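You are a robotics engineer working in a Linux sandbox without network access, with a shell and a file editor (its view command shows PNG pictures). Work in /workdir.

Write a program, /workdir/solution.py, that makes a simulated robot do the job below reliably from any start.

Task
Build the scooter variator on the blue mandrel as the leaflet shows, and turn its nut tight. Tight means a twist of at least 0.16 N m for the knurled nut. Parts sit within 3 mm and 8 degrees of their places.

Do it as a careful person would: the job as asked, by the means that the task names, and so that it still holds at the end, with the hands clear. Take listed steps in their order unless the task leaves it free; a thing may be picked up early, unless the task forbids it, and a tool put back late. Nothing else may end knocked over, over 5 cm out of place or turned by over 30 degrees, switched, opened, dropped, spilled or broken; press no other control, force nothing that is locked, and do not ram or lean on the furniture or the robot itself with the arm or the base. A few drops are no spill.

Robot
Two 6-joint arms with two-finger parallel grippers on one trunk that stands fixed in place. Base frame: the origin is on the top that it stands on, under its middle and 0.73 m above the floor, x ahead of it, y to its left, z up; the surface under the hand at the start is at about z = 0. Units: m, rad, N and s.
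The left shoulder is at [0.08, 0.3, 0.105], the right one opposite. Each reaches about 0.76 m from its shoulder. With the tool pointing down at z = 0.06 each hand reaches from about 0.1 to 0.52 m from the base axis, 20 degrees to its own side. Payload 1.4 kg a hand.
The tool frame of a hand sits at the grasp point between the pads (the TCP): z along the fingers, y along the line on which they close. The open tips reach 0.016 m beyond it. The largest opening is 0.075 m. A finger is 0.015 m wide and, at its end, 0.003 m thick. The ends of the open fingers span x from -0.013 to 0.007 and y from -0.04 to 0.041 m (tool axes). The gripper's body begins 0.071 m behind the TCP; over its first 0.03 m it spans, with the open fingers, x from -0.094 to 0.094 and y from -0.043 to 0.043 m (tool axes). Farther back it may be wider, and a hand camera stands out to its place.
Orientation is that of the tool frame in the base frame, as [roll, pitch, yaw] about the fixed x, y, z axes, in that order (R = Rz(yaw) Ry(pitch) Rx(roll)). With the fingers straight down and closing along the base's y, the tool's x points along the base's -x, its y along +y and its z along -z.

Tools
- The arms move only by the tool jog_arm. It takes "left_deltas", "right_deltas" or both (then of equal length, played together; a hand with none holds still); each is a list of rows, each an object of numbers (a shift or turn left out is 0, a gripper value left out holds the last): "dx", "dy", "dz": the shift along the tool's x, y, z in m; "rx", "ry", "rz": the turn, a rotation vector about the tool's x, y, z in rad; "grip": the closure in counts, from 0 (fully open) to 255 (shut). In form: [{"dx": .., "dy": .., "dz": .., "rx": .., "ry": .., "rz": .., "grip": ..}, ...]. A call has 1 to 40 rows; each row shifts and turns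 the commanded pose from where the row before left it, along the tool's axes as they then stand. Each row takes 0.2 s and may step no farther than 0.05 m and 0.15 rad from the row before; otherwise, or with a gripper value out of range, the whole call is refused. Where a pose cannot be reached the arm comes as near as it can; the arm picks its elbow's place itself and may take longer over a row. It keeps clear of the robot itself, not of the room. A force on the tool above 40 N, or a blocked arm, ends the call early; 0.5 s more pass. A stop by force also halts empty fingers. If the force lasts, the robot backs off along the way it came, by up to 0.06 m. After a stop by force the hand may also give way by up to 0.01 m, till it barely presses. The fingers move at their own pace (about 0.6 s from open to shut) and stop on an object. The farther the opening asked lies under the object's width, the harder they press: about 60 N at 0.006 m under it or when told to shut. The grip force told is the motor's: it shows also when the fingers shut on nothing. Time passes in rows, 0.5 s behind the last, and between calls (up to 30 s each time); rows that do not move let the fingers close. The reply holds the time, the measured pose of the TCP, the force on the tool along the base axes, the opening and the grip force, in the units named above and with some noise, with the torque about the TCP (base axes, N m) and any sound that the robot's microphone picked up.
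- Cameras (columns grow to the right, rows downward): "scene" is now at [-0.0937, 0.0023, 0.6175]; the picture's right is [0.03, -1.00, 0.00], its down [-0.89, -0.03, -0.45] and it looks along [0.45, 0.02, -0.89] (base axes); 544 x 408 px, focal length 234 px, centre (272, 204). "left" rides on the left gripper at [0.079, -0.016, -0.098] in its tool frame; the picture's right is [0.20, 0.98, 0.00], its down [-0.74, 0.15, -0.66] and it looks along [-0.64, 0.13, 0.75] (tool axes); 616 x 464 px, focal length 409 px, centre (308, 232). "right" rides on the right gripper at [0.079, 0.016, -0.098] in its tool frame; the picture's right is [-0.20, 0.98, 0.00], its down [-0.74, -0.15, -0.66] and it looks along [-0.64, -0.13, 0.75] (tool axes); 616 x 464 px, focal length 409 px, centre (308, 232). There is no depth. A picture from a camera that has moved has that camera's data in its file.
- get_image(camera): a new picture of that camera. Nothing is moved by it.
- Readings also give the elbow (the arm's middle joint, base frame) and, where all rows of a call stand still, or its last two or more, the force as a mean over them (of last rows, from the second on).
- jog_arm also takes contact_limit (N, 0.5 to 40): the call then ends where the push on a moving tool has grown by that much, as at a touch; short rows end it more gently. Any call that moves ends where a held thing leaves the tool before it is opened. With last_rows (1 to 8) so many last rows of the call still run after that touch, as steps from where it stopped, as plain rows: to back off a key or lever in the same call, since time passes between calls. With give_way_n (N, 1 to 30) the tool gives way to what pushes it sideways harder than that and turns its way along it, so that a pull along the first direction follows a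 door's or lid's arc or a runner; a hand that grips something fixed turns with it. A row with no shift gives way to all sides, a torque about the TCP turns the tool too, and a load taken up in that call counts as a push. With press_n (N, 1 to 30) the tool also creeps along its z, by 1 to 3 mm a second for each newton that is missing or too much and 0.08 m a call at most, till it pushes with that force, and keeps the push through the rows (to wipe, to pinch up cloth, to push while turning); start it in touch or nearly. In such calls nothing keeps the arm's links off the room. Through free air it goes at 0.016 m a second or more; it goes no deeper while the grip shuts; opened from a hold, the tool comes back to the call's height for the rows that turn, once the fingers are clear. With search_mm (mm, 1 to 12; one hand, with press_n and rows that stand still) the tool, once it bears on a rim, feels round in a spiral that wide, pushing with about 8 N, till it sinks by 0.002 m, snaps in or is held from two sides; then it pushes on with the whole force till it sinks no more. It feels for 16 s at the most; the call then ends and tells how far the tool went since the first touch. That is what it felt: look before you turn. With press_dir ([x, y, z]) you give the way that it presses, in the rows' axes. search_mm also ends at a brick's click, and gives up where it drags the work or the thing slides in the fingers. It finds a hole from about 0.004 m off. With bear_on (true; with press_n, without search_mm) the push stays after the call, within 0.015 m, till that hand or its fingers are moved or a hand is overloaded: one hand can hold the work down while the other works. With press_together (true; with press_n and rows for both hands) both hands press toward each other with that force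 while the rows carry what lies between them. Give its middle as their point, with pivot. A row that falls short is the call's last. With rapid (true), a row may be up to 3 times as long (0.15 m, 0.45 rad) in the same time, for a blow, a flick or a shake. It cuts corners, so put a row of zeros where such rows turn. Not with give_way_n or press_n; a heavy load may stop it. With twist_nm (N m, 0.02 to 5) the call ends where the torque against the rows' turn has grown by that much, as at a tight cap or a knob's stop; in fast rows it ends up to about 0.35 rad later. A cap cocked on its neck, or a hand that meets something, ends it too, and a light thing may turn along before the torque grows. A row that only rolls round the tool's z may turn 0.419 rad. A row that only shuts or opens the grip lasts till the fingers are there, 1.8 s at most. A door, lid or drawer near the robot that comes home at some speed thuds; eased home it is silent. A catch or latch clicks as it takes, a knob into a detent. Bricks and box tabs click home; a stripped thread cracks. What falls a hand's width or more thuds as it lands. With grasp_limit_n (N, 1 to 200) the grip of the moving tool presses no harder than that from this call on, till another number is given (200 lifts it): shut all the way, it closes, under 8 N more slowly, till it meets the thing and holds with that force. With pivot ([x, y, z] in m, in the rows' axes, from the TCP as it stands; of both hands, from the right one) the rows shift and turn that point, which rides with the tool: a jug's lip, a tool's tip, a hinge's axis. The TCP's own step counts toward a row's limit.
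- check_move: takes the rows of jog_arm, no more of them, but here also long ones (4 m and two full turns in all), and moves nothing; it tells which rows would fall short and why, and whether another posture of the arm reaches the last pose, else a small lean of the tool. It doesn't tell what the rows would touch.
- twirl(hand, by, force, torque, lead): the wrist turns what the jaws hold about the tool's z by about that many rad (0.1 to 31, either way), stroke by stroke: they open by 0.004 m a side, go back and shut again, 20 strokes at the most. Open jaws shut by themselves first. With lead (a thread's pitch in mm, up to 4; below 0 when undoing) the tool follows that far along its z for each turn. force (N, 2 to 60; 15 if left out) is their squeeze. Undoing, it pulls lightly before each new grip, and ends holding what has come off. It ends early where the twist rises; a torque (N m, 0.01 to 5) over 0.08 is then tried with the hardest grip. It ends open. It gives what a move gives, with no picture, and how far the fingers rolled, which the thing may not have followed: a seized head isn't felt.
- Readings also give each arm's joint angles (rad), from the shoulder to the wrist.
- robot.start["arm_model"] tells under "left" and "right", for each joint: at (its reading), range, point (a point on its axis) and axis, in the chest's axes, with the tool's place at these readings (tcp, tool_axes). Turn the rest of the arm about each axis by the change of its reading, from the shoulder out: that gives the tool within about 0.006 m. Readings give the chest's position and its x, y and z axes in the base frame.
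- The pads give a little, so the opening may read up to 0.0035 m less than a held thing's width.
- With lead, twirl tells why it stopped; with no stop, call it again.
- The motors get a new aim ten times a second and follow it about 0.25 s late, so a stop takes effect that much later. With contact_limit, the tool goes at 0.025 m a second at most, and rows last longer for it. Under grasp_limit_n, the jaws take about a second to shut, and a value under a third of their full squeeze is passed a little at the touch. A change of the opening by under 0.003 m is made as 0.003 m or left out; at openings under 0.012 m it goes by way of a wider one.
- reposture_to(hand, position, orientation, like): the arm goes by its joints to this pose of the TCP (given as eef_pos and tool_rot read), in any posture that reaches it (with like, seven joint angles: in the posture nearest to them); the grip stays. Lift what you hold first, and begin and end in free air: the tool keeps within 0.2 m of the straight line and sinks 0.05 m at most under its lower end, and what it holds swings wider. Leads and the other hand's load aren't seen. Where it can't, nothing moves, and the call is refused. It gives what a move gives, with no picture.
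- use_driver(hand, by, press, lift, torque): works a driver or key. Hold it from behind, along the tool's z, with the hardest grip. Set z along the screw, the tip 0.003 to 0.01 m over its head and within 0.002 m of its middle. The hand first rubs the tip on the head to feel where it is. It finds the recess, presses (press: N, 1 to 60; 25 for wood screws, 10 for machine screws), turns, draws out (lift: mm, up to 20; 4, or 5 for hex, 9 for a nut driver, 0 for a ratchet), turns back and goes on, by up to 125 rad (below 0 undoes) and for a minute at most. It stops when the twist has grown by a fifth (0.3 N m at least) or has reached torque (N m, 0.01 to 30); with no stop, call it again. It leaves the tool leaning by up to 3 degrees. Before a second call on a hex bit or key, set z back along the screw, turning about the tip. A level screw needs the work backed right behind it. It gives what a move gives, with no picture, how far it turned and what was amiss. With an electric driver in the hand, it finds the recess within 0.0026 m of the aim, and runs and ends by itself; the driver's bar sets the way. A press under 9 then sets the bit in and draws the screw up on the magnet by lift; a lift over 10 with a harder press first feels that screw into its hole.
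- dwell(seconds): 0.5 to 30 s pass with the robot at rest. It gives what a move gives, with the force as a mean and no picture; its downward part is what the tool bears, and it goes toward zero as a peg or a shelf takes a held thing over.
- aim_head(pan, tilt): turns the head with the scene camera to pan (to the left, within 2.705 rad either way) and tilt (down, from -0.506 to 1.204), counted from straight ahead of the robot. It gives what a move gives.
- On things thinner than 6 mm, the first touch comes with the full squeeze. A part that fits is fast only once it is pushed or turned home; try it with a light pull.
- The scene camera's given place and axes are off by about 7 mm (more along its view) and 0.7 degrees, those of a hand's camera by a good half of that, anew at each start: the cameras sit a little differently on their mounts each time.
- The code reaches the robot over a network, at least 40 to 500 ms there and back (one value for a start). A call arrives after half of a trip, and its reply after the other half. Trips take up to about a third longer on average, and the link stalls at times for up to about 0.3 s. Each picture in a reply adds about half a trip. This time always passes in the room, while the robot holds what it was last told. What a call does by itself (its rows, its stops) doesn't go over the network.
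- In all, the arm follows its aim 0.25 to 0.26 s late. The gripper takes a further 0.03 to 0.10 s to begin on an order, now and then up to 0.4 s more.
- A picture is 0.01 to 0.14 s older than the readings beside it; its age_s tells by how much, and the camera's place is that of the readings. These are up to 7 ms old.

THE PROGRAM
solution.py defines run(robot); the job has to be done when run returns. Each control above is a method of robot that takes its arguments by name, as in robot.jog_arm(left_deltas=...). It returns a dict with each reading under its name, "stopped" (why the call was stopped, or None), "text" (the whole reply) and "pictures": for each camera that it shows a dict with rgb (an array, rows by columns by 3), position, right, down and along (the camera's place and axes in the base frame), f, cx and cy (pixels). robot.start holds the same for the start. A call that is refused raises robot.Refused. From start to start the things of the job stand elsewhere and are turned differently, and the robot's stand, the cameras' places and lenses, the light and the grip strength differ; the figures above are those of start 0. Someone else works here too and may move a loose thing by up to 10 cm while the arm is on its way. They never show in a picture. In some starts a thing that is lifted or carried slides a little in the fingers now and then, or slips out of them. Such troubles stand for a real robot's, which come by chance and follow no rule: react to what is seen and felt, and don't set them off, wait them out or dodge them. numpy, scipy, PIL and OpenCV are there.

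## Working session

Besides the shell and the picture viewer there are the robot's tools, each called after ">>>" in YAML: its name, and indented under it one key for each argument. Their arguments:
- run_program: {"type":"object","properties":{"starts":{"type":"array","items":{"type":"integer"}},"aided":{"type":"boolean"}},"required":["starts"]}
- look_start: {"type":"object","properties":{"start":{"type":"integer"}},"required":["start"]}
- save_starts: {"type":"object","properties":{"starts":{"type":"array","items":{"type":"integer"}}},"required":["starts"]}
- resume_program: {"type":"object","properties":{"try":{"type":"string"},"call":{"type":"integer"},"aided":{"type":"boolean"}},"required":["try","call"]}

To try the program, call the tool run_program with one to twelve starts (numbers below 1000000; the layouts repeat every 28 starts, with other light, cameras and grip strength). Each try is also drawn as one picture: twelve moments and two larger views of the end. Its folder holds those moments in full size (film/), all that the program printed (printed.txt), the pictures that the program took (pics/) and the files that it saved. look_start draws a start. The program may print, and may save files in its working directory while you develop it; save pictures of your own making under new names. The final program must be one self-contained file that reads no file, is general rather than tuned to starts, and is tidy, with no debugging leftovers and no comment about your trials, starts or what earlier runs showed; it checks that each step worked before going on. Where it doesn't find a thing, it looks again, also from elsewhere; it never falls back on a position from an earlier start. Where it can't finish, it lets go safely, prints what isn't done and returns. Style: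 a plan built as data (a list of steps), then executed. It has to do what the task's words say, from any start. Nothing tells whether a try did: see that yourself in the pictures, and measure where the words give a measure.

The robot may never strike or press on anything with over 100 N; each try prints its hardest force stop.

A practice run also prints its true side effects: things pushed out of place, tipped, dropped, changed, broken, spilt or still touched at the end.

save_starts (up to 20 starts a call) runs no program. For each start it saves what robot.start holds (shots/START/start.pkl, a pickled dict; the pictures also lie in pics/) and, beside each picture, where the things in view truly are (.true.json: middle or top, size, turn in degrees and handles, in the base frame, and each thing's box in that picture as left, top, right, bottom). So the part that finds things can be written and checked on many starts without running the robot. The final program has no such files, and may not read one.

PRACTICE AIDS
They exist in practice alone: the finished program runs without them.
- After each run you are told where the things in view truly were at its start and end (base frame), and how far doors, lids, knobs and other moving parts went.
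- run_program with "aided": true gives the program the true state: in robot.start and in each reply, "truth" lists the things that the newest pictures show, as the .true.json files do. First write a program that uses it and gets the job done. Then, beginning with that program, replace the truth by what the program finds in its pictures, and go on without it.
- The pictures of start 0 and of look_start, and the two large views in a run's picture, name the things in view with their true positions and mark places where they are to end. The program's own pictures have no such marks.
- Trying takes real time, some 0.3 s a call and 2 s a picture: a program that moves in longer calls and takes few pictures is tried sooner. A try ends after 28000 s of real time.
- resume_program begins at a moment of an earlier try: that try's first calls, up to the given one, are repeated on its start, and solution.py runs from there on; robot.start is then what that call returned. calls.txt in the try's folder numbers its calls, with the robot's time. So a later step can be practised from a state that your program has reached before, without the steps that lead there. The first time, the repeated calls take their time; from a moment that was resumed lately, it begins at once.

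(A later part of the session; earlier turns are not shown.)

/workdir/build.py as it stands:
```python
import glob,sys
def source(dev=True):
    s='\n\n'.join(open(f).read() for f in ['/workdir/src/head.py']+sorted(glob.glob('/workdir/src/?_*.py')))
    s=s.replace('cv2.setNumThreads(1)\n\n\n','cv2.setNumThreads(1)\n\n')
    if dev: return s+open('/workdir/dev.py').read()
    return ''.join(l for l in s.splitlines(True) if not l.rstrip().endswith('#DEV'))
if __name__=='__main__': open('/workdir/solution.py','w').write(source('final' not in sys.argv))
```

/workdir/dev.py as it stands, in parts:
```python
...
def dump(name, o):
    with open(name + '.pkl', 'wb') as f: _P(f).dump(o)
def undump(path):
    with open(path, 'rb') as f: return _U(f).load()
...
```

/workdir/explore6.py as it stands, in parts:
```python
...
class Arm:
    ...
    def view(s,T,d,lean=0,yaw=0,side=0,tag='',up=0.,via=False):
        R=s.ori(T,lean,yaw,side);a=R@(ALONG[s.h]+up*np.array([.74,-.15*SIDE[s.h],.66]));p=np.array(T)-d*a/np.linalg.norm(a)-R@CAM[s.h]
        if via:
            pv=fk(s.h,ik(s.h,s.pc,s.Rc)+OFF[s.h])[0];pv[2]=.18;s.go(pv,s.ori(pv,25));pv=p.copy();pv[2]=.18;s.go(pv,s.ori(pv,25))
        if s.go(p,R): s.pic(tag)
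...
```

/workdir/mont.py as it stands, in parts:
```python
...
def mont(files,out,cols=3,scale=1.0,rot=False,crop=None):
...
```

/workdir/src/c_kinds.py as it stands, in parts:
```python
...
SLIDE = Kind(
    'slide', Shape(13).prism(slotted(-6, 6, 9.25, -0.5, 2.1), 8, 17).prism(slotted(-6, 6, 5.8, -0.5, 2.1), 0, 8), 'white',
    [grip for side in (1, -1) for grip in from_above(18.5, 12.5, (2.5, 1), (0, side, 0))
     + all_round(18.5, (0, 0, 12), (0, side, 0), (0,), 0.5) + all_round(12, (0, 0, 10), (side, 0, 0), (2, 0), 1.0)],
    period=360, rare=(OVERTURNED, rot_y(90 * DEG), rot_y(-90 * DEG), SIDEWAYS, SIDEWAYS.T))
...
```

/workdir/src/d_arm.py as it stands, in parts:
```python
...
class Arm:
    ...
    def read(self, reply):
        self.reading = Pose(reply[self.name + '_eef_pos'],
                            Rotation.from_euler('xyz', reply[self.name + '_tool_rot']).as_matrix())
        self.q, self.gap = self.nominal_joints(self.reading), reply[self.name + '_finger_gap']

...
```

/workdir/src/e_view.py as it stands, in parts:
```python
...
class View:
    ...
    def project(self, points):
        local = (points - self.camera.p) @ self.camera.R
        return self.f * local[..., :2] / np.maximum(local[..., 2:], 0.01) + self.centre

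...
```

>>> run_program:
  starts: [0,2,5,9,13,17,22,27]
  aided: true

```text
start 0: the program ran to its end; ended at 533 s after 300 calls; force stops 0; side effects: none; picture: runs/014_start0/film.png
truly, at the start (base frame, m): blue mandrel middle [0.275, 0.045, 0.065], turned -90.0 degrees; finned fixed pulley middle [0.402, 0.12, 0.036], turned -93.0 degrees; brass shim middle [0.25, 0.141, 0.017], turned -88.0 degrees; steel boss middle [0.347, 0.294, 0.017], turned -45.0 degrees; sliding pulley middle [0.237, 0.26, 0.024], turned -3.0 degrees; orange roller middle [0.42, -0.02, 0.01], turned 79.0 degrees; orange roller middle [0.016, -0.137, 0.01], turned 27.0 degrees; orange roller middle [0.27, -0.094, 0.01], turned 146.0 degrees; orange roller middle [0.076, -0.026, 0.01], turned 45.0 degrees; orange roller middle [0.117, -0.163, 0.01], turned 153.0 degrees; orange roller middle [0.281, -0.038, 0.01], turned 26.0 degrees; gold ramp plate middle [0.359, -0.176, 0.009], turned 114.0 degrees; white slide middle [0.361, 0.0, 0.009], turned 108.0 degrees; white slide middle [0.116, -0.116, 0.009], turned -112.0 degrees; white slide middle [0.448, 0.03, 0.009], turned -6.0 degrees; dark spacer middle [0.153, -0.017, 0.005], turned 89.0 degrees
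truly, at the end (base frame, m): blue mandrel middle [0.275, 0.045, 0.065], turned -90.0 degrees; finned fixed pulley middle [0.275, 0.045, 0.044], turned -131.0 degrees; steel boss middle [0.356, 0.299, 0.012], turned -72.0 degrees; sliding pulley middle [0.237, 0.26, 0.024], turned -3.0 degrees; orange roller middle [0.42, -0.02, 0.01], turned 79.0 degrees; orange roller middle [0.016, -0.137, 0.01], turned 27.0 degrees; orange roller middle [0.27, -0.094, 0.01], turned 146.0 degrees; orange roller middle [0.076, -0.026, 0.01], turned 45.0 degrees; orange roller middle [0.117, -0.163, 0.01], turned 153.0 degrees; orange roller middle [0.281, -0.038, 0.01], turned 26.0 degrees; gold ramp plate middle [0.359, -0.176, 0.009], turned 114.0 degrees; white slide middle [0.361, 0.0, 0.009], turned 108.0 degrees; white slide middle [0.116, -0.116, 0.009], turned -112.0 degrees; white slide middle [0.448, 0.03, 0.009], turned -6.0 degrees; dark spacer middle [0.153, -0.017, 0.005], turned 89.0 degrees; knurled nut middle [0.263, -0.248, 0.007], turned 116.0 degrees
put on the fixed pulley: something is in the way at the fixed pulley.
put on the boss: the boss is not in its place.
put on the boss: there is no way to take the boss to its place.
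put on the boss: there is no way to take the boss to its place.
put on the boss: there is no way to take the boss to its place.
put on the boss: there is no way to take the boss to its place.
put on the boss: there is no way to take the boss to its place.
Not done: put on the boss; put on the sliding pulley; put in roller 1 of 6; put in roller 2 of 6; put in roller 3 of 6; put in roller 4 of 6; put in roller 5 of 6; put in roller 6 of 6; put on the ramp plate; true up the ramp plate; put on slide 1 of 3; put on slide 2 of 3; put on slide 3 of 3; put on the spacer; start the nut; turn the nut tight

start 2: the program ran to its end; ended at 1368 s after 865 calls; force stops 0; side effects: none; picture: runs/014_start2/film.png
truly, at the start (base frame, m): blue mandrel middle [0.325, 0.345, 0.065], turned -90.0 degrees; finned fixed pulley middle [0.422, 0.502, 0.036], turned -90.0 degrees; sliding pulley middle [0.129, 0.553, 0.024], turned 116.0 degrees; orange roller middle [0.315, 0.246, 0.01], turned 178.0 degrees; orange roller middle [0.176, 0.202, 0.01], turned 170.0 degrees; orange roller middle [0.41, 0.407, 0.01], turned 93.0 degrees; orange roller middle [0.149, 0.246, 0.01], turned 169.0 degrees; orange roller middle [0.444, 0.339, 0.01], turned 51.0 degrees; orange roller middle [0.532, 0.04, 0.01], turned -15.0 degrees; gold ramp plate middle [0.456, 0.237, 0.009], turned 82.0 degrees; white slide middle [0.172, 0.168, 0.009], turned -68.0 degrees; white slide middle [0.378, 0.143, 0.009], turned -144.0 degrees; dark spacer middle [0.351, 0.206, 0.005], turned -153.0 degrees; knurled nut middle [0.369, 0.076, 0.007], turned 66.0 degrees; silver cylinder head middle [0.425, -0.465, 0.017], turned -90.0 degrees; dome nut middle [0.225, -0.262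, 0.013], turned -90.0 degrees
truly, at the end (base frame, m): blue mandrel middle [0.325, 0.345, 0.065], turned -90.0 degrees; finned fixed pulley middle [0.325, 0.345, 0.044], turned 0.0 degrees; sliding pulley middle [0.325, 0.345, 0.078], turned 35.0 degrees; gold ramp plate middle [0.325, 0.345, 0.096], turned 40.0 degrees; white slide middle [0.258, 0.539, 0.009], turned 50.0 degrees; white slide middle [0.378, 0.143, 0.009], turned -144.0 degrees; dark spacer middle [0.351, 0.206, 0.005], turned -153.0 degrees; knurled nut middle [0.369, 0.076, 0.007], turned 66.0 degrees; shim rest middle [0.219, 0.41, 0.008], turned -84.0 degrees; pulley rest middle [0.422, 0.502, 0.022], turned -90.0 degrees; dome nut middle [0.225, -0.262, 0.013], turned -90.0 degrees; dome nut middle [0.225, -0.215, 0.013], turned -90.0 degrees
truly, parts that move: door lever turns from 0 (shut) to 40 (open) degrees: -0 at the start, -0 to -0 on the way, -0 at the end
put in roller 6 of 6: the roller is not in its place.
put on slide 1 of 3: the mandrel is not seen.
A view is left out: the mandrel is not seen.
A view is left out: the mandrel is not seen.
A view is left out: the mandrel is not seen.
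put on slide 1 of 3: the mandrel is not seen.
A view is left out: the mandrel is not seen.
A view is left out: the mandrel is not seen.
A view is left out: the mandrel is not seen.
put on slide 1 of 3: the mandrel is not seen.
A view is left out: the mandrel is not seen.
A view is left out: the mandrel is not seen.
A view is left out: the mandrel is not seen.
put on slide 1 of 3: the slide is not in its place.
put on slide 1 of 3: the mandrel is not seen.
A view is left out: the mandrel is not seen.
A view is left out: the mandrel is not seen.
A view is left out: the mandrel is not seen.
put on slide 1 of 3: something is in the way at the slide.
Not done: put on slide 1 of 3; put on slide 2 of 3; put on slide 3 of 3; put on the spacer; start the nut; turn the nut tight

start 5: the program ran to its end; ended at 2973 s after 1855 calls; force stops 0; side effects: none; picture: runs/014_start5/film.png
truly, at the start (base frame, m): blue mandrel middle [0.325, 0.095, 0.065], turned -90.0 degrees; finned fixed pulley middle [0.454, 0.262, 0.036], turned -96.0 degrees; brass shim middle [0.207, 0.127, 0.017], turned -102.0 degrees; steel boss middle [0.216, 0.036, 0.017], turned -10.0 degrees; sliding pulley middle [0.204, 0.329, 0.024], turned 19.0 degrees; orange roller middle [0.256, 0.232, 0.01], turned -88.0 degrees; orange roller middle [0.13, -0.096, 0.01], turned -128.0 degrees; orange roller middle [0.149, 0.2, 0.01], turned 17.0 degrees; orange roller middle [0.48, 0.057, 0.01], turned 50.0 degrees; orange roller middle [0.31, -0.155, 0.01], turned 105.0 degrees; orange roller middle [0.475, -0.107, 0.01], turned -61.0 degrees; gold ramp plate middle [0.344, -0.053, 0.009], turned -178.0 degrees; white slide middle [0.085, -0.057, 0.009], turned -148.0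 degrees; white slide middle [0.49, -0.171, 0.009], turned -131.0 degrees; white slide middle [0.518, -0.24, 0.009], turned -30.0 degrees; dark spacer middle [0.479, 0.158, 0.005], turned -122.0 degrees
truly, at the end (base frame, m): blue mandrel middle [0.325, 0.095, 0.065], turned -90.0 degrees; finned fixed pulley middle [0.325, 0.095, 0.044], turned -131.0 degrees; sliding pulley middle [0.325, 0.096, 0.078], turned 54.0 degrees; gold ramp plate middle [0.325, 0.095, 0.096], turned 174.0 degrees; white slide middle [0.085, -0.057, 0.009], turned -148.0 degrees; white slide middle [0.49, -0.171, 0.009], turned -131.0 degrees; white slide middle [0.518, -0.24, 0.009], turned -30.0 degrees; dark spacer middle [0.479, 0.158, 0.005], turned -122.0 degrees; dome nut middle [0.225, -0.465, 0.013], turned -90.0 degrees; copper head gasket middle [0.23, -0.377, 0.018], turned -90.0 degrees; gasket rest middle [0.23, -0.325, 0.009], turned -90.0 degrees; green base gasket middle [0.23, -0.273, 0.018], turned -90.0 degrees; black reed valve middle [0.315, -0.74, 0.028], turned -90.0 degrees; black finned cylinder middle [0.4, -0.301, 0.034], turned -90.0 degrees; reed valve rest middle [0.315, -0.74, 0.015], turned -90.0 degrees; silver cylinder head middle [0.425, -0.715, 0.017], turned -90.0 degrees
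find the parts: not found: sliding pulley.
find the parts: not found: sliding pulley, roller.
find the parts: not found: sliding pulley.
find the parts: not found: sliding pulley.
put on the fixed pulley: the fixed pulley does not go down the shaft.
put in roller 3 of 6: the roller is not in its place.
put on slide 1 of 3: the slide is not in its place.
put on slide 1 of 3: the slide is not in its place.
put on slide 1 of 3: the slide is not in its place.
put on slide 1 of 3: the slide is not in its place.
put on slide 1 of 3: the slide is not in its place.
put on slide 1 of 3: the slide is not in its place.
Not done: put on slide 1 of 3; put on slide 2 of 3; put on slide 3 of 3; put on the spacer; start the nut; turn the nut tight

start 9: the program ran to its end; ended at 485 s after 273 calls; force stops 0; side effects: none; picture: runs/014_start9/film.png
truly, at the start (base frame, m): blue mandrel middle [0.348, 0.136, 0.065], turned -117.0 degrees; finned fixed pulley middle [0.371, 0.317, 0.036], turned -77.0 degrees; steel boss middle [0.395, -0.021, 0.017], turned -108.0 degrees; sliding pulley middle [0.208, 0.426, 0.024], turned -1.0 degrees; orange roller middle [0.145, 0.302, 0.01], turned 126.0 degrees; orange roller middle [0.297, 0.01, 0.008], turned 39.0 degrees; orange roller middle [0.241, 0.15, 0.01], turned -24.0 degrees; orange roller middle [0.2, 0.118, 0.01], turned 158.0 degrees; orange roller middle [0.172, -0.035, 0.01], turned -92.0 degrees; orange roller middle [0.17, 0.199, 0.01], turned 116.0 degrees; gold ramp plate middle [0.429, -0.119, 0.009], turned 107.0 degrees; white slide middle [0.157, 0.06, 0.009], turned 84.0 degrees; white slide middle [0.115, -0.047, 0.009], turned 135.0 degrees; dark spacer middle [0.115, 0.147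, 0.005], turned 71.0 degrees; knurled nut middle [0.481, 0.14, 0.007], turned 62.0 degrees; black finned cylinder middle [0.4, -0.251, 0.034], turned -90.0 degrees
truly, at the end (base frame, m): blue mandrel middle [0.348, 0.136, 0.065], turned -117.0 degrees; finned fixed pulley middle [0.349, 0.136, 0.044], turned -84.0 degrees; brass shim middle [0.349, 0.136, 0.056], turned -90.0 degrees; steel boss middle [0.368, 0.002, 0.012], turned -72.0 degrees; sliding pulley middle [0.204, 0.422, 0.024], turned -9.0 degrees; orange roller middle [0.145, 0.302, 0.01], turned 126.0 degrees; orange roller middle [0.297, 0.01, 0.008], turned 39.0 degrees; orange roller middle [0.241, 0.15, 0.01], turned -24.0 degrees; orange roller middle [0.2, 0.118, 0.01], turned 158.0 degrees; orange roller middle [0.172, -0.035, 0.01], turned -92.0 degrees; orange roller middle [0.17, 0.199, 0.01], turned 116.0 degrees; gold ramp plate middle [0.429, -0.119, 0.009], turned 107.0 degrees; white slide middle [0.157, 0.06, 0.009], turned 84.0 degrees; white slide middle [0.115, -0.047, 0.009], turned 135.0 degrees; dark spacer middle [0.115, 0.147, 0.005], turned 71.0 degrees; knurled nut middle [0.481, 0.14, 0.007], turned 62.0 degrees
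put on the boss: the left arm stopped: stopped in row 4 (left hand): the held thing left the tool; the commanded pose is now the measured one.
put on the boss: there is no way to take the boss to its place.
put on the boss: there is no way to take the boss to its place.
put on the boss: there is no way to take the boss to its place.
put on the boss: there is no way to take the boss to its place.
put on the boss: there is no way to take the boss to its place.
Not done: put on the boss; put on the sliding pulley; put in roller 1 of 6; put in roller 2 of 6; put in roller 3 of 6; put in roller 4 of 6; put in roller 5 of 6; put in roller 6 of 6; put on the ramp plate; true up the ramp plate; put on slide 1 of 3; put on slide 2 of 3; put on slide 3 of 3; put on the spacer; start the nut; turn the nut tight

start 13: the program ran to its end; ended at 1138 s after 694 calls; force stops 0; side effects: none; picture: runs/014_start13/film.png
truly, at the start (base frame, m): blue mandrel middle [0.339, 0.133, 0.065], turned -86.0 degrees; finned fixed pulley middle [0.364, 0.316, 0.036], turned -81.0 degrees; brass shim middle [0.186, 0.183, 0.017], turned -115.0 degrees; steel boss middle [0.102, 0.129, 0.017], turned 68.0 degrees; sliding pulley middle [0.198, 0.375, 0.024], turned -35.0 degrees; orange roller middle [0.371, -0.009, 0.01], turned 70.0 degrees; orange roller middle [0.316, -0.098, 0.01], turned -140.0 degrees; orange roller middle [0.155, 0.012, 0.01], turned -145.0 degrees; orange roller middle [0.497, -0.102, 0.01], turned 25.0 degrees; orange roller middle [0.19, 0.127, 0.01], turned -104.0 degrees; orange roller middle [0.21, 0.079, 0.01], turned -51.0 degrees; gold ramp plate middle [0.463, 0.113, 0.009], turned 176.0 degrees; white slide middle [0.127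, -0.092, 0.009], turned -1.0 degrees; white slide middle [0.362, -0.058, 0.009], turned 180.0 degrees; white slide middle [0.405, -0.084, 0.009], turned -56.0 degrees; dark spacer middle [0.416, -0.039, 0.005], turned -54.0 degrees
truly, at the end (base frame, m): blue mandrel middle [0.339, 0.133, 0.065], turned -86.0 degrees; finned fixed pulley middle [0.339, 0.132, 0.044], turned -85.0 degrees; sliding pulley middle [0.338, 0.132, 0.078], turned -118.0 degrees; gold ramp plate middle [0.339, 0.132, 0.096], turned 122.0 degrees; white slide middle [0.127, -0.092, 0.009], turned -1.0 degrees; white slide middle [0.362, -0.058, 0.009], turned 180.0 degrees; white slide middle [0.405, -0.084, 0.009], turned -56.0 degrees; dark spacer middle [0.416, -0.039, 0.005], turned -54.0 degrees; knurled nut middle [0.153, 0.07, 0.007], turned 47.0 degrees; dome nut middle [0.225, -0.462, 0.013], turned -90.0 degrees; dome nut middle [0.225, -0.415, 0.013], turned -90.0 degrees; copper head gasket middle [0.23, -0.327, 0.018], turned -90.0 degrees; pulley rest middle [0.366, 0.317, 0.022], turned -82.0 degrees; gasket rest middle [0.23, -0.275, 0.009], turned -90.0 degrees; green base gasket middle [0.23, -0.223, 0.018], turned -90.0 degrees; black finned cylinder middle [0.4, -0.251, 0.034], turned -90.0 degrees
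put on the sliding pulley: the sliding pulley is not in its place.
put in roller 1 of 6: the left arm stopped: out of reach.
put in roller 6 of 6: something is in the way at the roller.
put on the ramp plate: something is in the way at the ramp plate.
put on slide 1 of 3: the slide is not in its place.
put on slide 1 of 3: the slide is not in its place.
put on slide 1 of 3: the slide is not in its place.
put on slide 1 of 3: the slide is not in its place.
put on slide 1 of 3: the slide is not in its place.
put on slide 1 of 3: the slide is not in its place.
Not done: put on slide 1 of 3; put on slide 2 of 3; put on slide 3 of 3; put on the spacer; start the nut; turn the nut tight

start 17: the program ran to its end; ended at 2057 s after 1109 calls; force stops 0; side effects: none; picture: runs/014_start17/film.png
truly, at the start (base frame, m): blue mandrel middle [0.352, 0.129, 0.065], turned -101.0 degrees; finned fixed pulley middle [0.43, 0.287, 0.036], turned -101.0 degrees; brass shim middle [0.24, 0.216, 0.017], turned -99.0 degrees; steel boss middle [0.447, 0.073, 0.017], turned 157.0 degrees; sliding pulley middle [0.166, 0.389, 0.024], turned 91.0 degrees; orange roller middle [0.213, 0.087, 0.01], turned 112.0 degrees; orange roller middle [0.421, -0.12, 0.01], turned 83.0 degrees; orange roller middle [0.511, -0.16, 0.01], turned -101.0 degrees; orange roller middle [0.311, -0.008, 0.01], turned 99.0 degrees; orange roller middle [0.325, 0.322, 0.01], turned -107.0 degrees; orange roller middle [0.38, -0.142, 0.01], turned 20.0 degrees; gold ramp plate middle [0.404, -0.015, 0.009], turned -85.0 degrees; white slide middle [0.302, -0.21, 0.009], turned 7.0 degrees; white slide middle [0.49, 0.134, 0.009], turned -130.0 degrees; white slide middle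 [0.443, 0.128, 0.009], turned -51.0 degrees; dark spacer middle [0.165, 0.205, 0.005], turned 89.0 degrees
truly, at the end (base frame, m): blue mandrel middle [0.352, 0.129, 0.065], turned -101.0 degrees; finned fixed pulley middle [0.352, 0.13, 0.044], turned -24.0 degrees; sliding pulley middle [0.352, 0.129, 0.078], turned -59.0 degrees; gold ramp plate middle [0.352, 0.13, 0.096], turned -54.0 degrees; white slide middle [0.302, -0.21, 0.009], turned 7.0 degrees; white slide middle [0.283, 0.428, 0.009], turned -154.0 degrees; dark spacer middle [0.165, 0.205, 0.005], turned 89.0 degrees; knurled nut middle [0.404, 0.406, 0.007], turned -41.0 degrees; dome nut middle [0.225, -0.462, 0.013], turned -90.0 degrees; dome nut middle [0.225, -0.415, 0.013], turned -90.0 degrees; copper head gasket middle [0.23, -0.327, 0.018], turned -90.0 degrees; black reed valve middle [0.315, -0.69, 0.028], turned -90.0 degrees; reed valve rest middle [0.315, -0.69, 0.015], turned -90.0 degrees; gasket rest middle [0.23, -0.275, 0.009], turned -90.0 degrees; silver cylinder head middle [0.425, -0.665, 0.017], turned -90.0 degrees; green base gasket middle [0.23, -0.223, 0.018], turned -90.0 degrees
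put in roller 3 of 6: something is in the way at the roller.
put in roller 4 of 6: the roller is not in its place.
put in roller 4 of 6: something is in the way at the roller.
put in roller 4 of 6: something is in the way at the roller.
put in roller 5 of 6: the roller is held askew.
put on slide 1 of 3: the slide is not in its place.
put on slide 1 of 3: the slide is not in its place.
put on slide 1 of 3: the slide is not in its place.
put on slide 1 of 3: the slide is not in its place.
put on slide 1 of 3: the mandrel is not seen.
A view is left out: the mandrel is not seen.
A view is left out: the mandrel is not seen.
put on slide 1 of 3: the mandrel is not seen.
Not done: put on slide 1 of 3; put on slide 2 of 3; put on slide 3 of 3; put on the spacer; start the nut; turn the nut tight

start 22: the program ran to its end; ended at 1369 s after 914 calls; force stops 0; side effects: none; picture: runs/014_start22/film.png
truly, at the start (base frame, m): blue mandrel middle [0.348, 0.022, 0.065], turned -91.0 degrees; finned fixed pulley middle [0.442, 0.202, 0.036], turned -87.0 degrees; brass shim middle [0.191, 0.105, 0.017], turned -97.0 degrees; steel boss middle [0.391, 0.316, 0.017], turned 109.0 degrees; sliding pulley middle [0.191, 0.243, 0.024], turned -156.0 degrees; orange roller middle [0.134, 0.016, 0.01], turned 24.0 degrees; orange roller middle [0.245, 0.0, 0.01], turned 70.0 degrees; orange roller middle [0.114, -0.163, 0.01], turned 66.0 degrees; orange roller middle [0.182, -0.214, 0.01], turned -111.0 degrees; orange roller middle [0.555, -0.287, 0.01], turned 120.0 degrees; orange roller middle [0.283, 0.142, 0.01], turned 84.0 degrees; gold ramp plate middle [0.42, -0.104, 0.009], turned -110.0 degrees; white slide middle [0.398, -0.186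, 0.009], turned 130.0 degrees; white slide middle [0.459, -0.198, 0.009], turned -124.0 degrees; white slide middle [0.167, -0.165, 0.009], turned 152.0 degrees; dark spacer middle [0.513, -0.17, 0.005], turned 162.0 degrees
truly, at the end (base frame, m): blue mandrel middle [0.348, 0.022, 0.065], turned -91.0 degrees; finned fixed pulley middle [0.348, 0.022, 0.044], turned -107.0 degrees; sliding pulley middle [0.349, 0.021, 0.078], turned -136.0 degrees; gold ramp plate middle [0.349, 0.022, 0.096], turned -139.0 degrees; white slide middle [0.398, -0.186, 0.009], turned 130.0 degrees; white slide middle [0.459, -0.198, 0.009], turned -124.0 degrees; white slide middle [0.359, 0.327, 0.009], turned -177.0 degrees; dark spacer middle [0.513, -0.17, 0.005], turned 162.0 degrees; knurled nut middle [0.328, 0.177, 0.007], turned -137.0 degrees; copper head gasket middle [0.23, -0.427, 0.018], turned -90.0 degrees; gasket rest middle [0.23, -0.375, 0.009], turned -90.0 degrees; green base gasket middle [0.23, -0.323, 0.018], turned -90.0 degrees; black finned cylinder middle [0.4, -0.351, 0.034], turned -90.0 degrees; black reed valve middle [0.315, -0.79, 0.028], turned -90.0 degrees; reed valve rest middle [0.315, -0.79, 0.015], turned -90.0 degrees; door lever middle [0.665, 0.561, 0.291], turned to -0.0 degrees (shut 0.0, open 40.0)
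truly, parts that move: door lever turns from 0 (shut) to 40 (open) degrees: -0 at the start, -0 to -0 on the way, -0 at the end
put in roller 1 of 6: the roller is not seen in its seat.
put on slide 1 of 3: the mandrel is not seen.
A view is left out: the mandrel is not seen.
A view is left out: the mandrel is not seen.
put on slide 1 of 3: the mandrel is not seen.
A view is left out: the mandrel is not seen.
A view is left out: the mandrel is not seen.
put on slide 1 of 3: the mandrel is not seen.
A view is left out: the mandrel is not seen.
A view is left out: the mandrel is not seen.
A view is left out: the mandrel is not seen.
put on slide 1 of 3: the mandrel is not seen.
A view is left out: the mandrel is not seen.
A view is left out: the mandrel is not seen.
A view is left out: the mandrel is not seen.
put on slide 1 of 3: the mandrel is not seen.
A view is left out: the mandrel is not seen.
A view is left out: the mandrel is not seen.
A view is left out: the mandrel is not seen.
put on slide 1 of 3: the mandrel is not seen.
Not done: put on slide 1 of 3; put on slide 2 of 3; put on slide 3 of 3; put on the spacer; start the nut; turn the nut tight

start 27: the program crashed; ended at 1608 s after 1001 calls; force stops 0; side effects: none; picture: runs/014_start27/film.png
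truly, at the start (base frame, m): blue mandrel middle [0.379, -0.003, 0.065], turned 113.0 degrees; finned fixed pulley middle [0.418, 0.226, 0.036], turned -103.0 degrees; brass shim middle [0.171, 0.117, 0.017], turned -81.0 degrees; steel boss middle [0.129, 0.019, 0.017], turned 150.0 degrees; sliding pulley middle [0.26, 0.259, 0.024], turned -6.0 degrees; orange roller middle [0.223, -0.113, 0.018], turned -23.0 degrees; orange roller middle [0.166, -0.092, 0.01], turned -82.0 degrees; orange roller middle [0.33, -0.313, 0.01], turned -101.0 degrees; orange roller middle [0.129, -0.249, 0.01], turned 65.0 degrees; gold ramp plate middle [0.395, -0.18, 0.009], turned -88.0 degrees; white slide middle [0.181, -0.014, 0.009], turned -56.0 degrees; white slide middle [0.061, -0.135, 0.009], turned 107.0 degrees; white slide middle [0.474, -0.13, 0.009], turned -112.0 degrees; dark spacer middle [0.262, 0.005, 0.005], turned -98.0 degrees; knurled nut middle [0.306, -0.253, 0.007], turned 74.0 degrees; black finned cylinder middle [0.4, -0.351, 0.034], turned -90.0 degrees
truly, at the end (base frame, m): blue mandrel middle [0.388, -0.006, 0.065], turned 115.0 degrees; finned fixed pulley middle [0.388, -0.006, 0.044], turned -142.0 degrees; steel boss middle [0.388, -0.006, 0.075], turned -130.0 degrees; sliding pulley middle [0.389, -0.006, 0.078], turned 52.0 degrees; orange roller middle [0.405, 0.015, 0.077], turned 52.0 degrees; orange roller middle [0.379, 0.019, 0.077], turned -69.0 degrees; orange roller middle [0.415, -0.01, 0.077], turned 172.0 degrees; orange roller middle [0.399, -0.031, 0.077], turned 111.0 degrees; orange roller middle [0.362, -0.003, 0.077], turned 174.0 degrees; gold ramp plate middle [0.395, -0.18, 0.009], turned -88.0 degrees; white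 slide middle [0.181, -0.014, 0.009], turned -56.0 degrees; white slide middle [0.061, -0.135, 0.009], turned 107.0 degrees; dark spacer middle [0.262, 0.005, 0.005], turned -98.0 degrees; knurled nut middle [0.306, -0.253, 0.007], turned 74.0 degrees; roller rack middle [0.243, -0.13, 0.005], turned -91.0 degrees; black finned cylinder middle [0.4, -0.351, 0.034], turned -90.0 degrees
truly, parts that move: door lever turns from 0 (shut) to 40 (open) degrees: -0 at the start, -0 to -0 on the way, -0 at the end
 _run_code
  File "solution.py", line 2310, in run
    try: _run(_R)
         ~~~~^^^^
  File "solution.py", line 2224, in run
    if not carry_out(builder, step):
           ~~~~~~~~~^^^^^^^^^^^^^^^
  File "solution.py", line 2210, in carry_out
    step.action(builder, *step.arguments)
    ~~~~~~~~~~~^^^^^^^^^^^^^^^^^^^^^^^^^^
  File "solution.py", line 2044, in put_on
    tool = self.fetch(kind)
  File "solution.py", line 1961, in fetch
    self.travel(arm, plan.place.tool.raised(goals[0].lift + 4 * MM))
    ~~~~~~~~~~~^^^^^^^^^^^^^^^^^^^^^^^^^^^^^^^^^^^^^^^^^^^^^^^^^^^^^
  File "solution.py", line 1728, in travel
    arm.travel(arm.joints(tool), self.bench.obstacles(arm.held))
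    ~~~~~~~~~~^^^^^^^^^^^^^^^^^^^^^^^^^^^^^^^^^^^^^^^^^^^^^^^^^^
  File "solution.py", line 695, in travel
    if all(is_clear(q) for a, b in legs for q in self.sweep(a, b, 15 * MM)):
       ~~~^^^^^^^^^^^^^^^^^^^^^^^^^^^^^^^^^^^^^^^^^^^^^^^^^^^^^^^^^^^^^^^^^
  File "solution.py", line 695, in <genexpr>
    if all(is_clear(q) for a, b in legs for q in self.sweep(a, b, 15 * MM)):
                                                 ~~~~~~~~~~^^^^^^^^^^^^^^^
  File "solution.py", line 668, in sweep
    length = sum(max(norm((y - x)[:3]), 0.27 * norm((y - x)[3:])) for x, y in zip(poses, poses[1:]))
  File "solution.py", line 668, in <genexpr>
    length = sum(max(norm((y - x)[:3]), 0.27 * norm((y - x)[3:])) for x, y in zip(poses, poses[1:]))
                           ~~^~~
  File "solution.py", line 107, in __sub__
    return np.r_[self.p - other.p, log(self.R @ other.R.T)]
                                   ~~~^^^^^^^^^^^^^^^^^^^^
  File "solution.py", line 53, in log
    return Rotation.from_matrix(matrix).as_rotvec()
           ~~~~~~~~~~~~~~~~~~~~^^^^^^^^
  File "scipy/spatial/transform/_rotation.pyx", line 1159, in scipy.spatial.transform._rotation.Rotation.from_matrix
    u, s, vh = gufunc(a, signature=signature)
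               ~~~~~~^^^^^^^^^^^^^^^^^^^^^^^^
    raise LinAlgError("SVD did not converge")
numpy.linalg.LinAlgError: SVD did not converge
```

```bash
cd /workdir && for k in 0 2 5 9 13 17 22 27; do cp runs/014_start$k/cache.pkl cache/$k.pkl; tail -1 runs/014_start$k/notes.txt; done; awk '/===== 11 /{p=1} p' runs/014_start13/notes.txt | cut -c1-170 | head -75
```

```text
[300 533] cpu 46 real 695 MB 217
[865 1368] cpu 127 real 2196 MB 210
[1855 2972] cpu 462 real 3742 MB 221
[273 485] cpu 51 real 663 MB 217
[694 1138] cpu 107 real 1542 MB 218
[1109 2057] cpu 172 real 2952 MB 220
[914 1369] cpu 125 real 2308 MB 217
[1001 1608] cpu 108 real 2159 MB 217
[530 857] ===== 11 put on the ramp plate
[530 857] plan ramp plate 121 0.27 0.0 [ 0.4  0.6  1.4  1.   1.2 -1.2] [0.5 0.  1.8 0.9 1.6 0.1]
[535 864] stack  0.46 1843 [ 0.3  1.1  0.  -0.1  0.3  0. ]
[545 879] part ramp plate 0.67 374 [-0.8 -3.  -0.4 -0.2  0.7 -0.1]
[545 879]    truth [-1.5 -2.7 -1.3] tilt 0 0.7 yaw 176.0 86.2
[546 881] at grip [-0.9  0.1 -6.   0.9 12.4 -0.1]
[548 884] at grip [-1.5  0.6 -5.3  2.8 10.4 -1.4]
[548 884] TROUBLE something is in the way at the ramp plate
[562 905] review ramp plate 0.81 [0.7 3.2 0.6]
[562 905] plan ramp plate 141 0.29 0.0 [0.5 0.6 1.4 0.9 1.9 1.1] [0.6 0.  1.8 0.9 1.6 0.2]
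[567 914] stack  0.46 1733 [ 0.2  1.1  0.1 -0.1  0.1 -0. ]
[573 922] part ramp plate 0.73 377 [-0.  -0.5 -0.8  0.1  0.5 -0.2]
[573 922]    truth [-0.7  0.  -1.4] tilt 0 0.5 yaw 176.0 86.1
[574 924] at grip [-0.2 -0.4 -1.3  0.8 -4.7 -3.8]
[574 924] at grip [-0.2 -0.4 -1.3  0.8 -4.7 -3.8]
[575 925] gap 24.8 26.000000000000004
[577 928] hold ramp plate 0.68 310 [-1.1  0.3  0.8  0.2  0.4  0. ]
[577 928]    truth [0.4 1.9 0.6] tilt 1 1.5 yaw 176.0 86.3
[581 935] hold ramp plate 0.61 310 [-0.   0.   0.1  0.   0.1  0. ]
[581 935]    truth [ 1.5 -0.2  1.1] tilt 0 0.3 yaw 122.0 32.0
[581 935] aim [ 0.4 -0.  -1.1] 0.2
[582 936] sink 36 [ 0.3 -0.2  0.7  2.7  4.3  1.6] [7.7, -2.4, 3.1]
[583 938] sink 26 [ 0.4 -0.4  0.6  3.6  1.  -1.7] [7.5, -4.2, 3.4]
[584 940] sink 16 [ 0.7  0.4  1.5 -3.8 -0.9  4.9] [6.5, -5.2, 2.7]
[585 941] sink 6 [ 0.  -0.3 -0.5  5.4  0.3  1. ] [1.5, 0.5, 4.0]
[586 943] sink 0 [ 0.2 -0.1  1.7  0.3 -0.1  2.2] [6.5, -3.7, 2.5]
[589 945] stack  0.5 965 [ 0.5  0.8 -0.  -0.1  1.1  0.1]
[589 945]   yaw sliding pulley 0.56 [0.]
[589 945]   yaw ramp plate 0.63 [-0.1]
[589 945] seated ramp plate 0.63 332 [ 0.3 -0.1 -0.3 -0.  -0.3 -0. ]
[589 945]    truth [ 0.3 -0.6  0. ] tilt 0 0.7 yaw 122.0 32.0
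[590 948] ===== 12 true up the ramp plate
[590 948] ramp askew -0.12312779700609194
[590 948] ===== 13 put on slide 1 of 3
[590 948] plan slide 95 0.42 0.0 [ 1.4  0.5  1.5  1.1  1.4 -1.7] [0.5 0.1 1.8 1.1 1.6 0.1]
[596 959] part slide 0.43 281 [-4.2 -0.9  2.3  0.   0.2 -0.7]
[596 959]    truth [-5.3 -2.1  3.4] tilt 0 0.2 yaw -1.0 -2.2
[596 959] TROUBLE the slide is not in its place
[608 976] review nut 0.61 [0.3 0.3 1.1]
[608 976] stock slide [125.4 -93.7   1.6] 0.47 True
[608 976] plan slide 95 0.42 0.0 [ 1.4  0.5  1.5  1.1  1.4 -1.7] [0.5 0.1 1.8 1.1 1.6 0.1]
[613 989] part slide 0.39 281 [-3.9 -0.8  2.4  0.2  0.2 -1.7]
[613 989]    truth [-5.5 -2.5  3.5] tilt 0 0.3 yaw -1.0 -2.8
[613 989] TROUBLE the slide is not in its place
[625 1007] review nut 0.61 [ 0.1 -0.1  0.2]
[625 1007] stock slide [125.3 -94.    1.4] 0.47 True
[625 1007] plan slide 95 0.42 0.0 [ 1.4  0.5  1.5  1.1  1.4 -1.7] [0.5 0.1 1.8 1.1 1.6 0.1]
[635 1028] part slide 0.41 281 [-3.8 -0.   2.1 -0.   0.2 -1.1]
[635 1028]    truth [-5.5 -2.   3. ] tilt 0 0.2 yaw -1.0 -2.3
[635 1028] TROUBLE the slide is not in its place
[647 1046] review nut 0.59 [-0.1 -0.1  0.2]
[647 1046] stock slide [125.3 -94.1   1.3] 0.47 True
[647 1046] plan slide 95 0.42 0.0 [ 1.4  0.5  1.5  1.1  1.4 -1.7] [0.5 0.1 1.8 1.1 1.6 0.1]
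[654 1061] part slide 0.4 281 [-3.6 -0.2  2.7  0.4  0.2 -2.5]
[654 1061]    truth [-5.2 -2.4  3.5] tilt 0 0.5 yaw -1.0 -3.8
[654 1061] TROUBLE the slide is not in its place
[666 1079] review nut 0.61 [ 0.2 -0.  -0.2]
[666 1079] stock slide [125.4 -94.1   1.3] 0.49 True
[666 1079] plan slide 95 0.42 0.0 [ 1.4  0.5  1.5  1.1  1.4 -1.7] [0.5 0.1 1.8 1.1 1.6 0.1]
[671 1092] part slide 0.39 281 [-4.2 -0.4  2.3  0.2  0.2 -1.7]
[671 1092]    truth [-5.7 -2.5  3.1] tilt 0 0.3 yaw -1.0 -2.9
[671 1092] TROUBLE the slide is not in its place
[683 1110] review nut 0.62 [-0.1  0.2 -0.1]
[683 1110] stock slide [125.5 -93.2   2.2] 0.56 True
[683 1110] plan slide 95 0.42 0.0 [ 1.4  0.5  1.5  1.1  1.4 -1.7] [0.5 0.1 1.8 1.1 1.6 0.1]
[690 1126] part slide 0.41 281 [-4.9 -0.9  0.1 -0.1  0.2 -0.7]
[690 1126]    truth [-6.4 -2.1  1.8] tilt 0 0.2 yaw -1.0 -2.0
[690 1126] TROUBLE the slide is not in its place
[694 1138] cpu 107 real 1542 MB 218
```

```bash
cd /workdir && cat mont.py; f=""; for k in 13 5 17 2; do n=$(grep -B2 'TROUBLE the slide is not' runs/014_start$k/notes.txt | grep 'part slide' | head -2 | sed 's/\[\([0-9]*\) .*/\1/'); for i in $n; do f="$f runs/014_start$k/ov/$(printf %04d $i)_part.jpg"; done; done; echo $f; python mont.py $f -c 4 -s 380
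```

```text
import sys,cv2,numpy as np
def mont(files,out,cols=3,scale=1.0,rot=False,crop=None):
    ims=[]
    for f in files:
        im=cv2.imread(f) if isinstance(f,str) else f
        if crop: im=im[crop[1]:crop[3],crop[0]:crop[2]]
        if rot: im=im[::-1,::-1]
        im=cv2.resize(im,None,fx=scale,fy=scale,interpolation=cv2.INTER_CUBIC if scale>1 else cv2.INTER_AREA)
        if isinstance(f,str): cv2.putText(im,f.split('/')[-1][:-4],(4,16),0,0.5,(0,255,255),1)
        ims.append(im)
    h=max(i.shape[0] for i in ims);w=max(i.shape[1] for i in ims)
    ims=[np.pad(i,((0,h-i.shape[0]),(0,w-i.shape[1]),(0,0))) for i in ims]
    while len(ims)%cols: ims.append(np.zeros_like(ims[0]))
    cv2.imwrite(out,np.vstack([np.hstack(ims[i:i+cols]) for i in range(0,len(ims),cols)]))
if __name__=='__main__':
    import argparse
    a=argparse.ArgumentParser();a.add_argument('f',nargs='+');a.add_argument('-c',type=int,default=3);a.add_argument('-s',type=float,default=1);a.add_argument('-r',action='store_true');a.add_argument('-o',default='v/m.png');a.add_argument('-k',type=int,nargs=4)
    a=a.parse_args();mont(a.f,a.o,a.c,a.s,a.r,a.k)
runs/014_start13/ov/0596_part.jpg runs/014_start13/ov/0613_part.jpg runs/014_start5/ov/1765_part.jpg runs/014_start5/ov/1783_part.jpg runs/014_start17/ov/0797_part.jpg runs/014_start17/ov/0821_part.jpg runs/014_start2/ov/0773_part.jpgTraceback (most recent call last):
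  File "/workdir/mont.py", line 18, in <module>
    a=a.parse_args();mont(a.f,a.o,a.c,a.s,a.r,a.k)
                     ~~~~^^^^^^^^^^^^^^^^^^^^^^^^^
  File "/workdir/mont.py", line 8, in mont
    im=cv2.resize(im,None,fx=scale,fy=scale,interpolation=cv2.INTER_CUBIC if scale>1 else cv2.INTER_AREA)
cv2.error: OpenCV(4.12.0) /io/opencv/modules/core/src/alloc.cpp:73: error: (-4:Insufficient memory) Failed to allocate 54487896000 bytes in function 'OutOfMemoryError'
```

```bash
cd /workdir && python mont.py runs/014_start13/ov/0596_part.jpg runs/014_start13/ov/0613_part.jpg runs/014_start5/ov/1765_part.jpg runs/014_start5/ov/1783_part.jpg runs/014_start17/ov/0797_part.jpg runs/014_start17/ov/0821_part.jpg runs/014_start2/ov/0773_part.jpg -c 4
```

```text
(no output)
```

View /workdir/v/m.png

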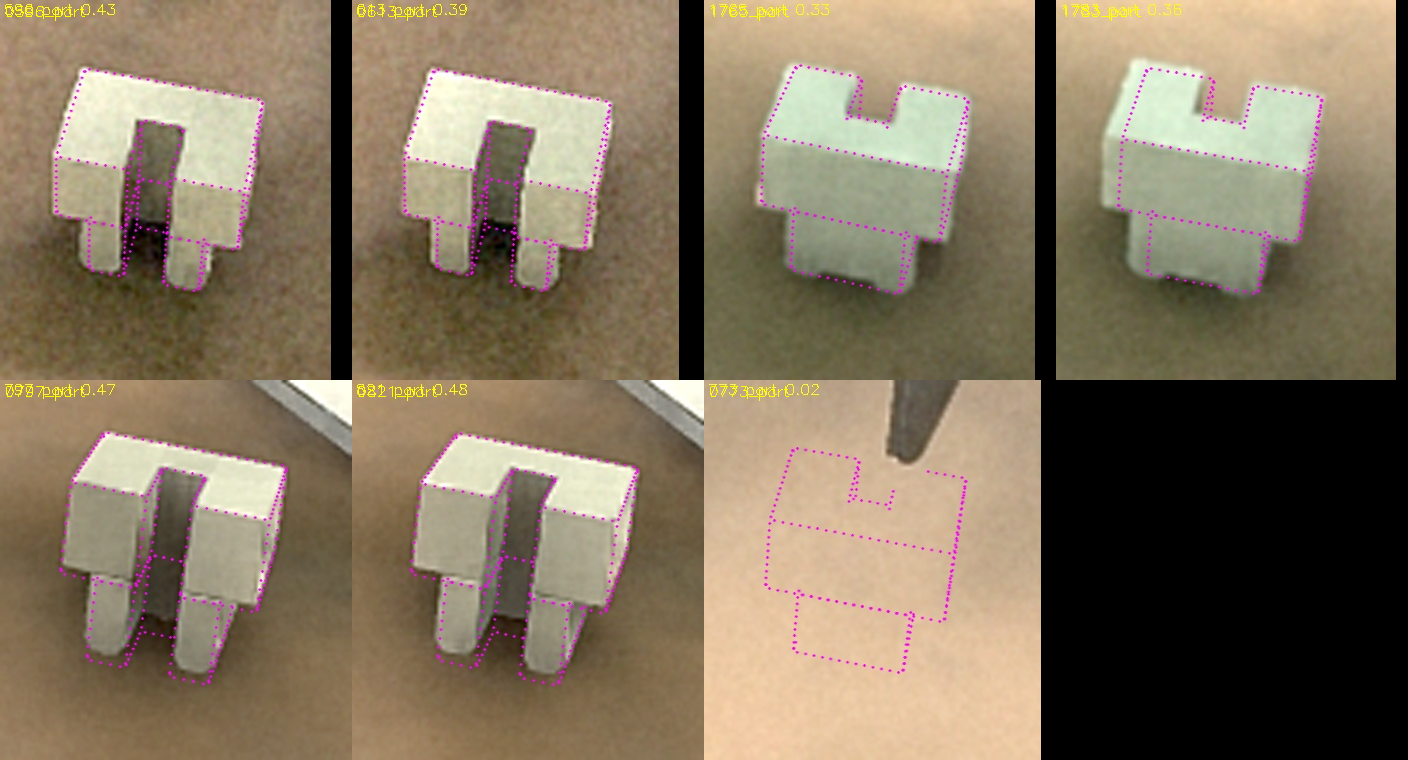

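```bash
cd /workdir && cat > s1.py <<'E'
exec(open('off.py').read())
ims=[]
cases=[]
for f in sorted(glob.glob('runs/014_start*/ov/*_part.pkl')+glob.glob('runs/014_start*/ov/*_hold.pkl')):
    v,part,pose,before=undump(f)
    if part.kind is SLIDE:
        cases.append(f)
print(len(cases)); 
for f in cases: print(f[5:-4],end=' ')
pickle.dump(cases,open('v/slides.pkl','wb'))
def raw(view,shape,pose,zoom=380,pad=10):
    uv = view.project(pose(shape.hull.corners)); lo = np.clip(uv.min(0) - pad, 0, view.size - 30).astype(int); hi = np.clip(uv.max(0) + pad, lo + 30, view.size).astype(int)
    im = view.rgb[lo[1]:hi[1], lo[0]:hi[0], ::-1]; im = (255 * (im / max(120, np.percentile(im, 99.5))).clip(0, 1) ** .7).astype(np.uint8); z = zoom / max(im.shape[:2]); im = cv2.resize(im, None, fx=z, fy=z, interpolation=cv2.INTER_LANCZOS4)
    return im[::-1,::-1].copy()
last=None
for f in cases:
    v,part,pose,before=undump(f)
    key=(f.split('/')[1],f[-8:],tuple((pose.p/0.03).round()))
    if key!=last: ims.append(raw(v,SLIDE.shape,pose)); cv2.putText(ims[-1],f[14:-4],(3,14),0,.5,(0,255,255))
    last=key
mont(ims[:15],'v/m.png',5,0.85)
E
timeout 300 python s1.py
```

```text
147
014_start13/ov/0596_part 014_start13/ov/0613_part 014_start13/ov/0635_part 014_start13/ov/0654_part 014_start13/ov/0671_part 014_start13/ov/0690_part 014_start17/ov/0791_part 014_start17/ov/0797_part 014_start17/ov/0819_part 014_start17/ov/0821_part 014_start17/ov/0844_part 014_start17/ov/0863_part 014_start17/ov/0884_part 014_start17/ov/0887_part 014_start17/ov/0893_hold 014_start17/ov/0902_hold 014_start17/ov/0909_hold 014_start17/ov/0916_hold 014_start17/ov/0923_hold 014_start17/ov/0930_hold 014_start17/ov/0937_hold 014_start17/ov/0952_hold 014_start17/ov/0960_hold 014_start17/ov/0967_hold 014_start17/ov/0970_hold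 014_start17/ov/0977_hold 014_start17/ov/0983_hold 014_start17/ov/0998_hold 014_start17/ov/1004_hold 014_start17/ov/1019_hold 014_start17/ov/1027_hold 014_start17/ov/1034_hold 014_start17/ov/1041_hold 014_start17/ov/1048_hold 014_start17/ov/1054_hold 014_start17/ov/1059_part 014_start17/ov/1080_part 014_start17/ov/1086_hold 014_start17/ov/1095_hold 014_start17/ov/1101_hold 014_start17/ov/1106_part 014_start2/ov/0427_part 014_start2/ov/0431_hold 014_start2/ov/0440_hold 014_start2/ov/0447_hold 014_start2/ov/0454_hold 014_start2/ov/0461_hold 014_start2/ov/0468_hold 014_start2/ov/0475_hold 014_start2/ov/0490_hold 014_start2/ov/0498_hold 014_start2/ov/0505_hold 014_start2/ov/0512_hold 014_start2/ov/0519_hold 014_start2/ov/0526_hold 014_start2/ov/0533_hold 014_start2/ov/0548_hold 014_start2/ov/0556_hold 014_start2/ov/0563_hold 014_start2/ov/0570_hold 014_start2/ov/0577_hold 014_start2/ov/0584_hold 014_start2/ov/0591_hold 014_start2/ov/0606_hold 014_start2/ov/0614_hold 014_start2/ov/0621_hold 014_start2/ov/0628_hold 014_start2/ov/0635_hold 014_start2/ov/0642_hold 014_start2/ov/0648_hold 014_start2/ov/0653_part 014_start2/ov/0674_part 014_start2/ov/0681_part 014_start2/ov/0687_hold 014_start2/ov/0696_hold 014_start2/ov/0702_hold 014_start2/ov/0707_part 014_start2/ov/0728_part 014_start2/ov/0732_hold 014_start2/ov/0741_hold 014_start2/ov/0747_hold 014_start2/ov/0752_part 014_start2/ov/0773_part 014_start2/ov/0795_part 014_start2/ov/0802_part 014_start2/ov/0809_part 014_start2/ov/0815_hold 014_start2/ov/0824_hold 014_start2/ov/0830_hold 014_start2/ov/0835_part 014_start2/ov/0856_part 014_start22/ov/0535_part 014_start22/ov/0540_hold 014_start22/ov/0547_hold 014_start22/ov/0562_hold 014_start22/ov/0570_hold 014_start22/ov/0572_hold 014_start22/ov/0575_hold 014_start22/ov/0581_hold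 014_start22/ov/0596_hold 014_start22/ov/0599_hold 014_start22/ov/0603_hold 014_start22/ov/0618_hold 014_start22/ov/0626_hold 014_start22/ov/0630_hold 014_start22/ov/0645_hold 014_start22/ov/0649_hold 014_start22/ov/0664_hold 014_start22/ov/0668_hold 014_start22/ov/0670_hold 014_start22/ov/0676_hold 014_start22/ov/0691_hold 014_start22/ov/0698_hold 014_start22/ov/0703_hold 014_start22/ov/0708_part 014_start22/ov/0725_part 014_start22/ov/0729_hold 014_start22/ov/0734_hold 014_start22/ov/0740_hold 014_start22/ov/0745_part 014_start22/ov/0762_part 014_start22/ov/0766_hold 014_start22/ov/0773_hold 014_start22/ov/0778_hold 014_start22/ov/0783_part 014_start22/ov/0799_part 014_start22/ov/0805_hold 014_start22/ov/0814_hold 014_start22/ov/0820_hold 014_start22/ov/0825_part 014_start22/ov/0843_part 014_start22/ov/0847_hold 014_start22/ov/0856_hold 014_start22/ov/0861_hold 014_start22/ov/0866_part 014_start22/ov/0882_part 014_start22/ov/0886_part 014_start22/ov/0892_hold 014_start22/ov/0901_hold 014_start22/ov/0906_hold 014_start22/ov/0911_part 014_start5/ov/1765_part 014_start5/ov/1783_part 014_start5/ov/1800_part 014_start5/ov/1817_part 014_start5/ov/1834_part 014_start5/ov/1851_part 
```

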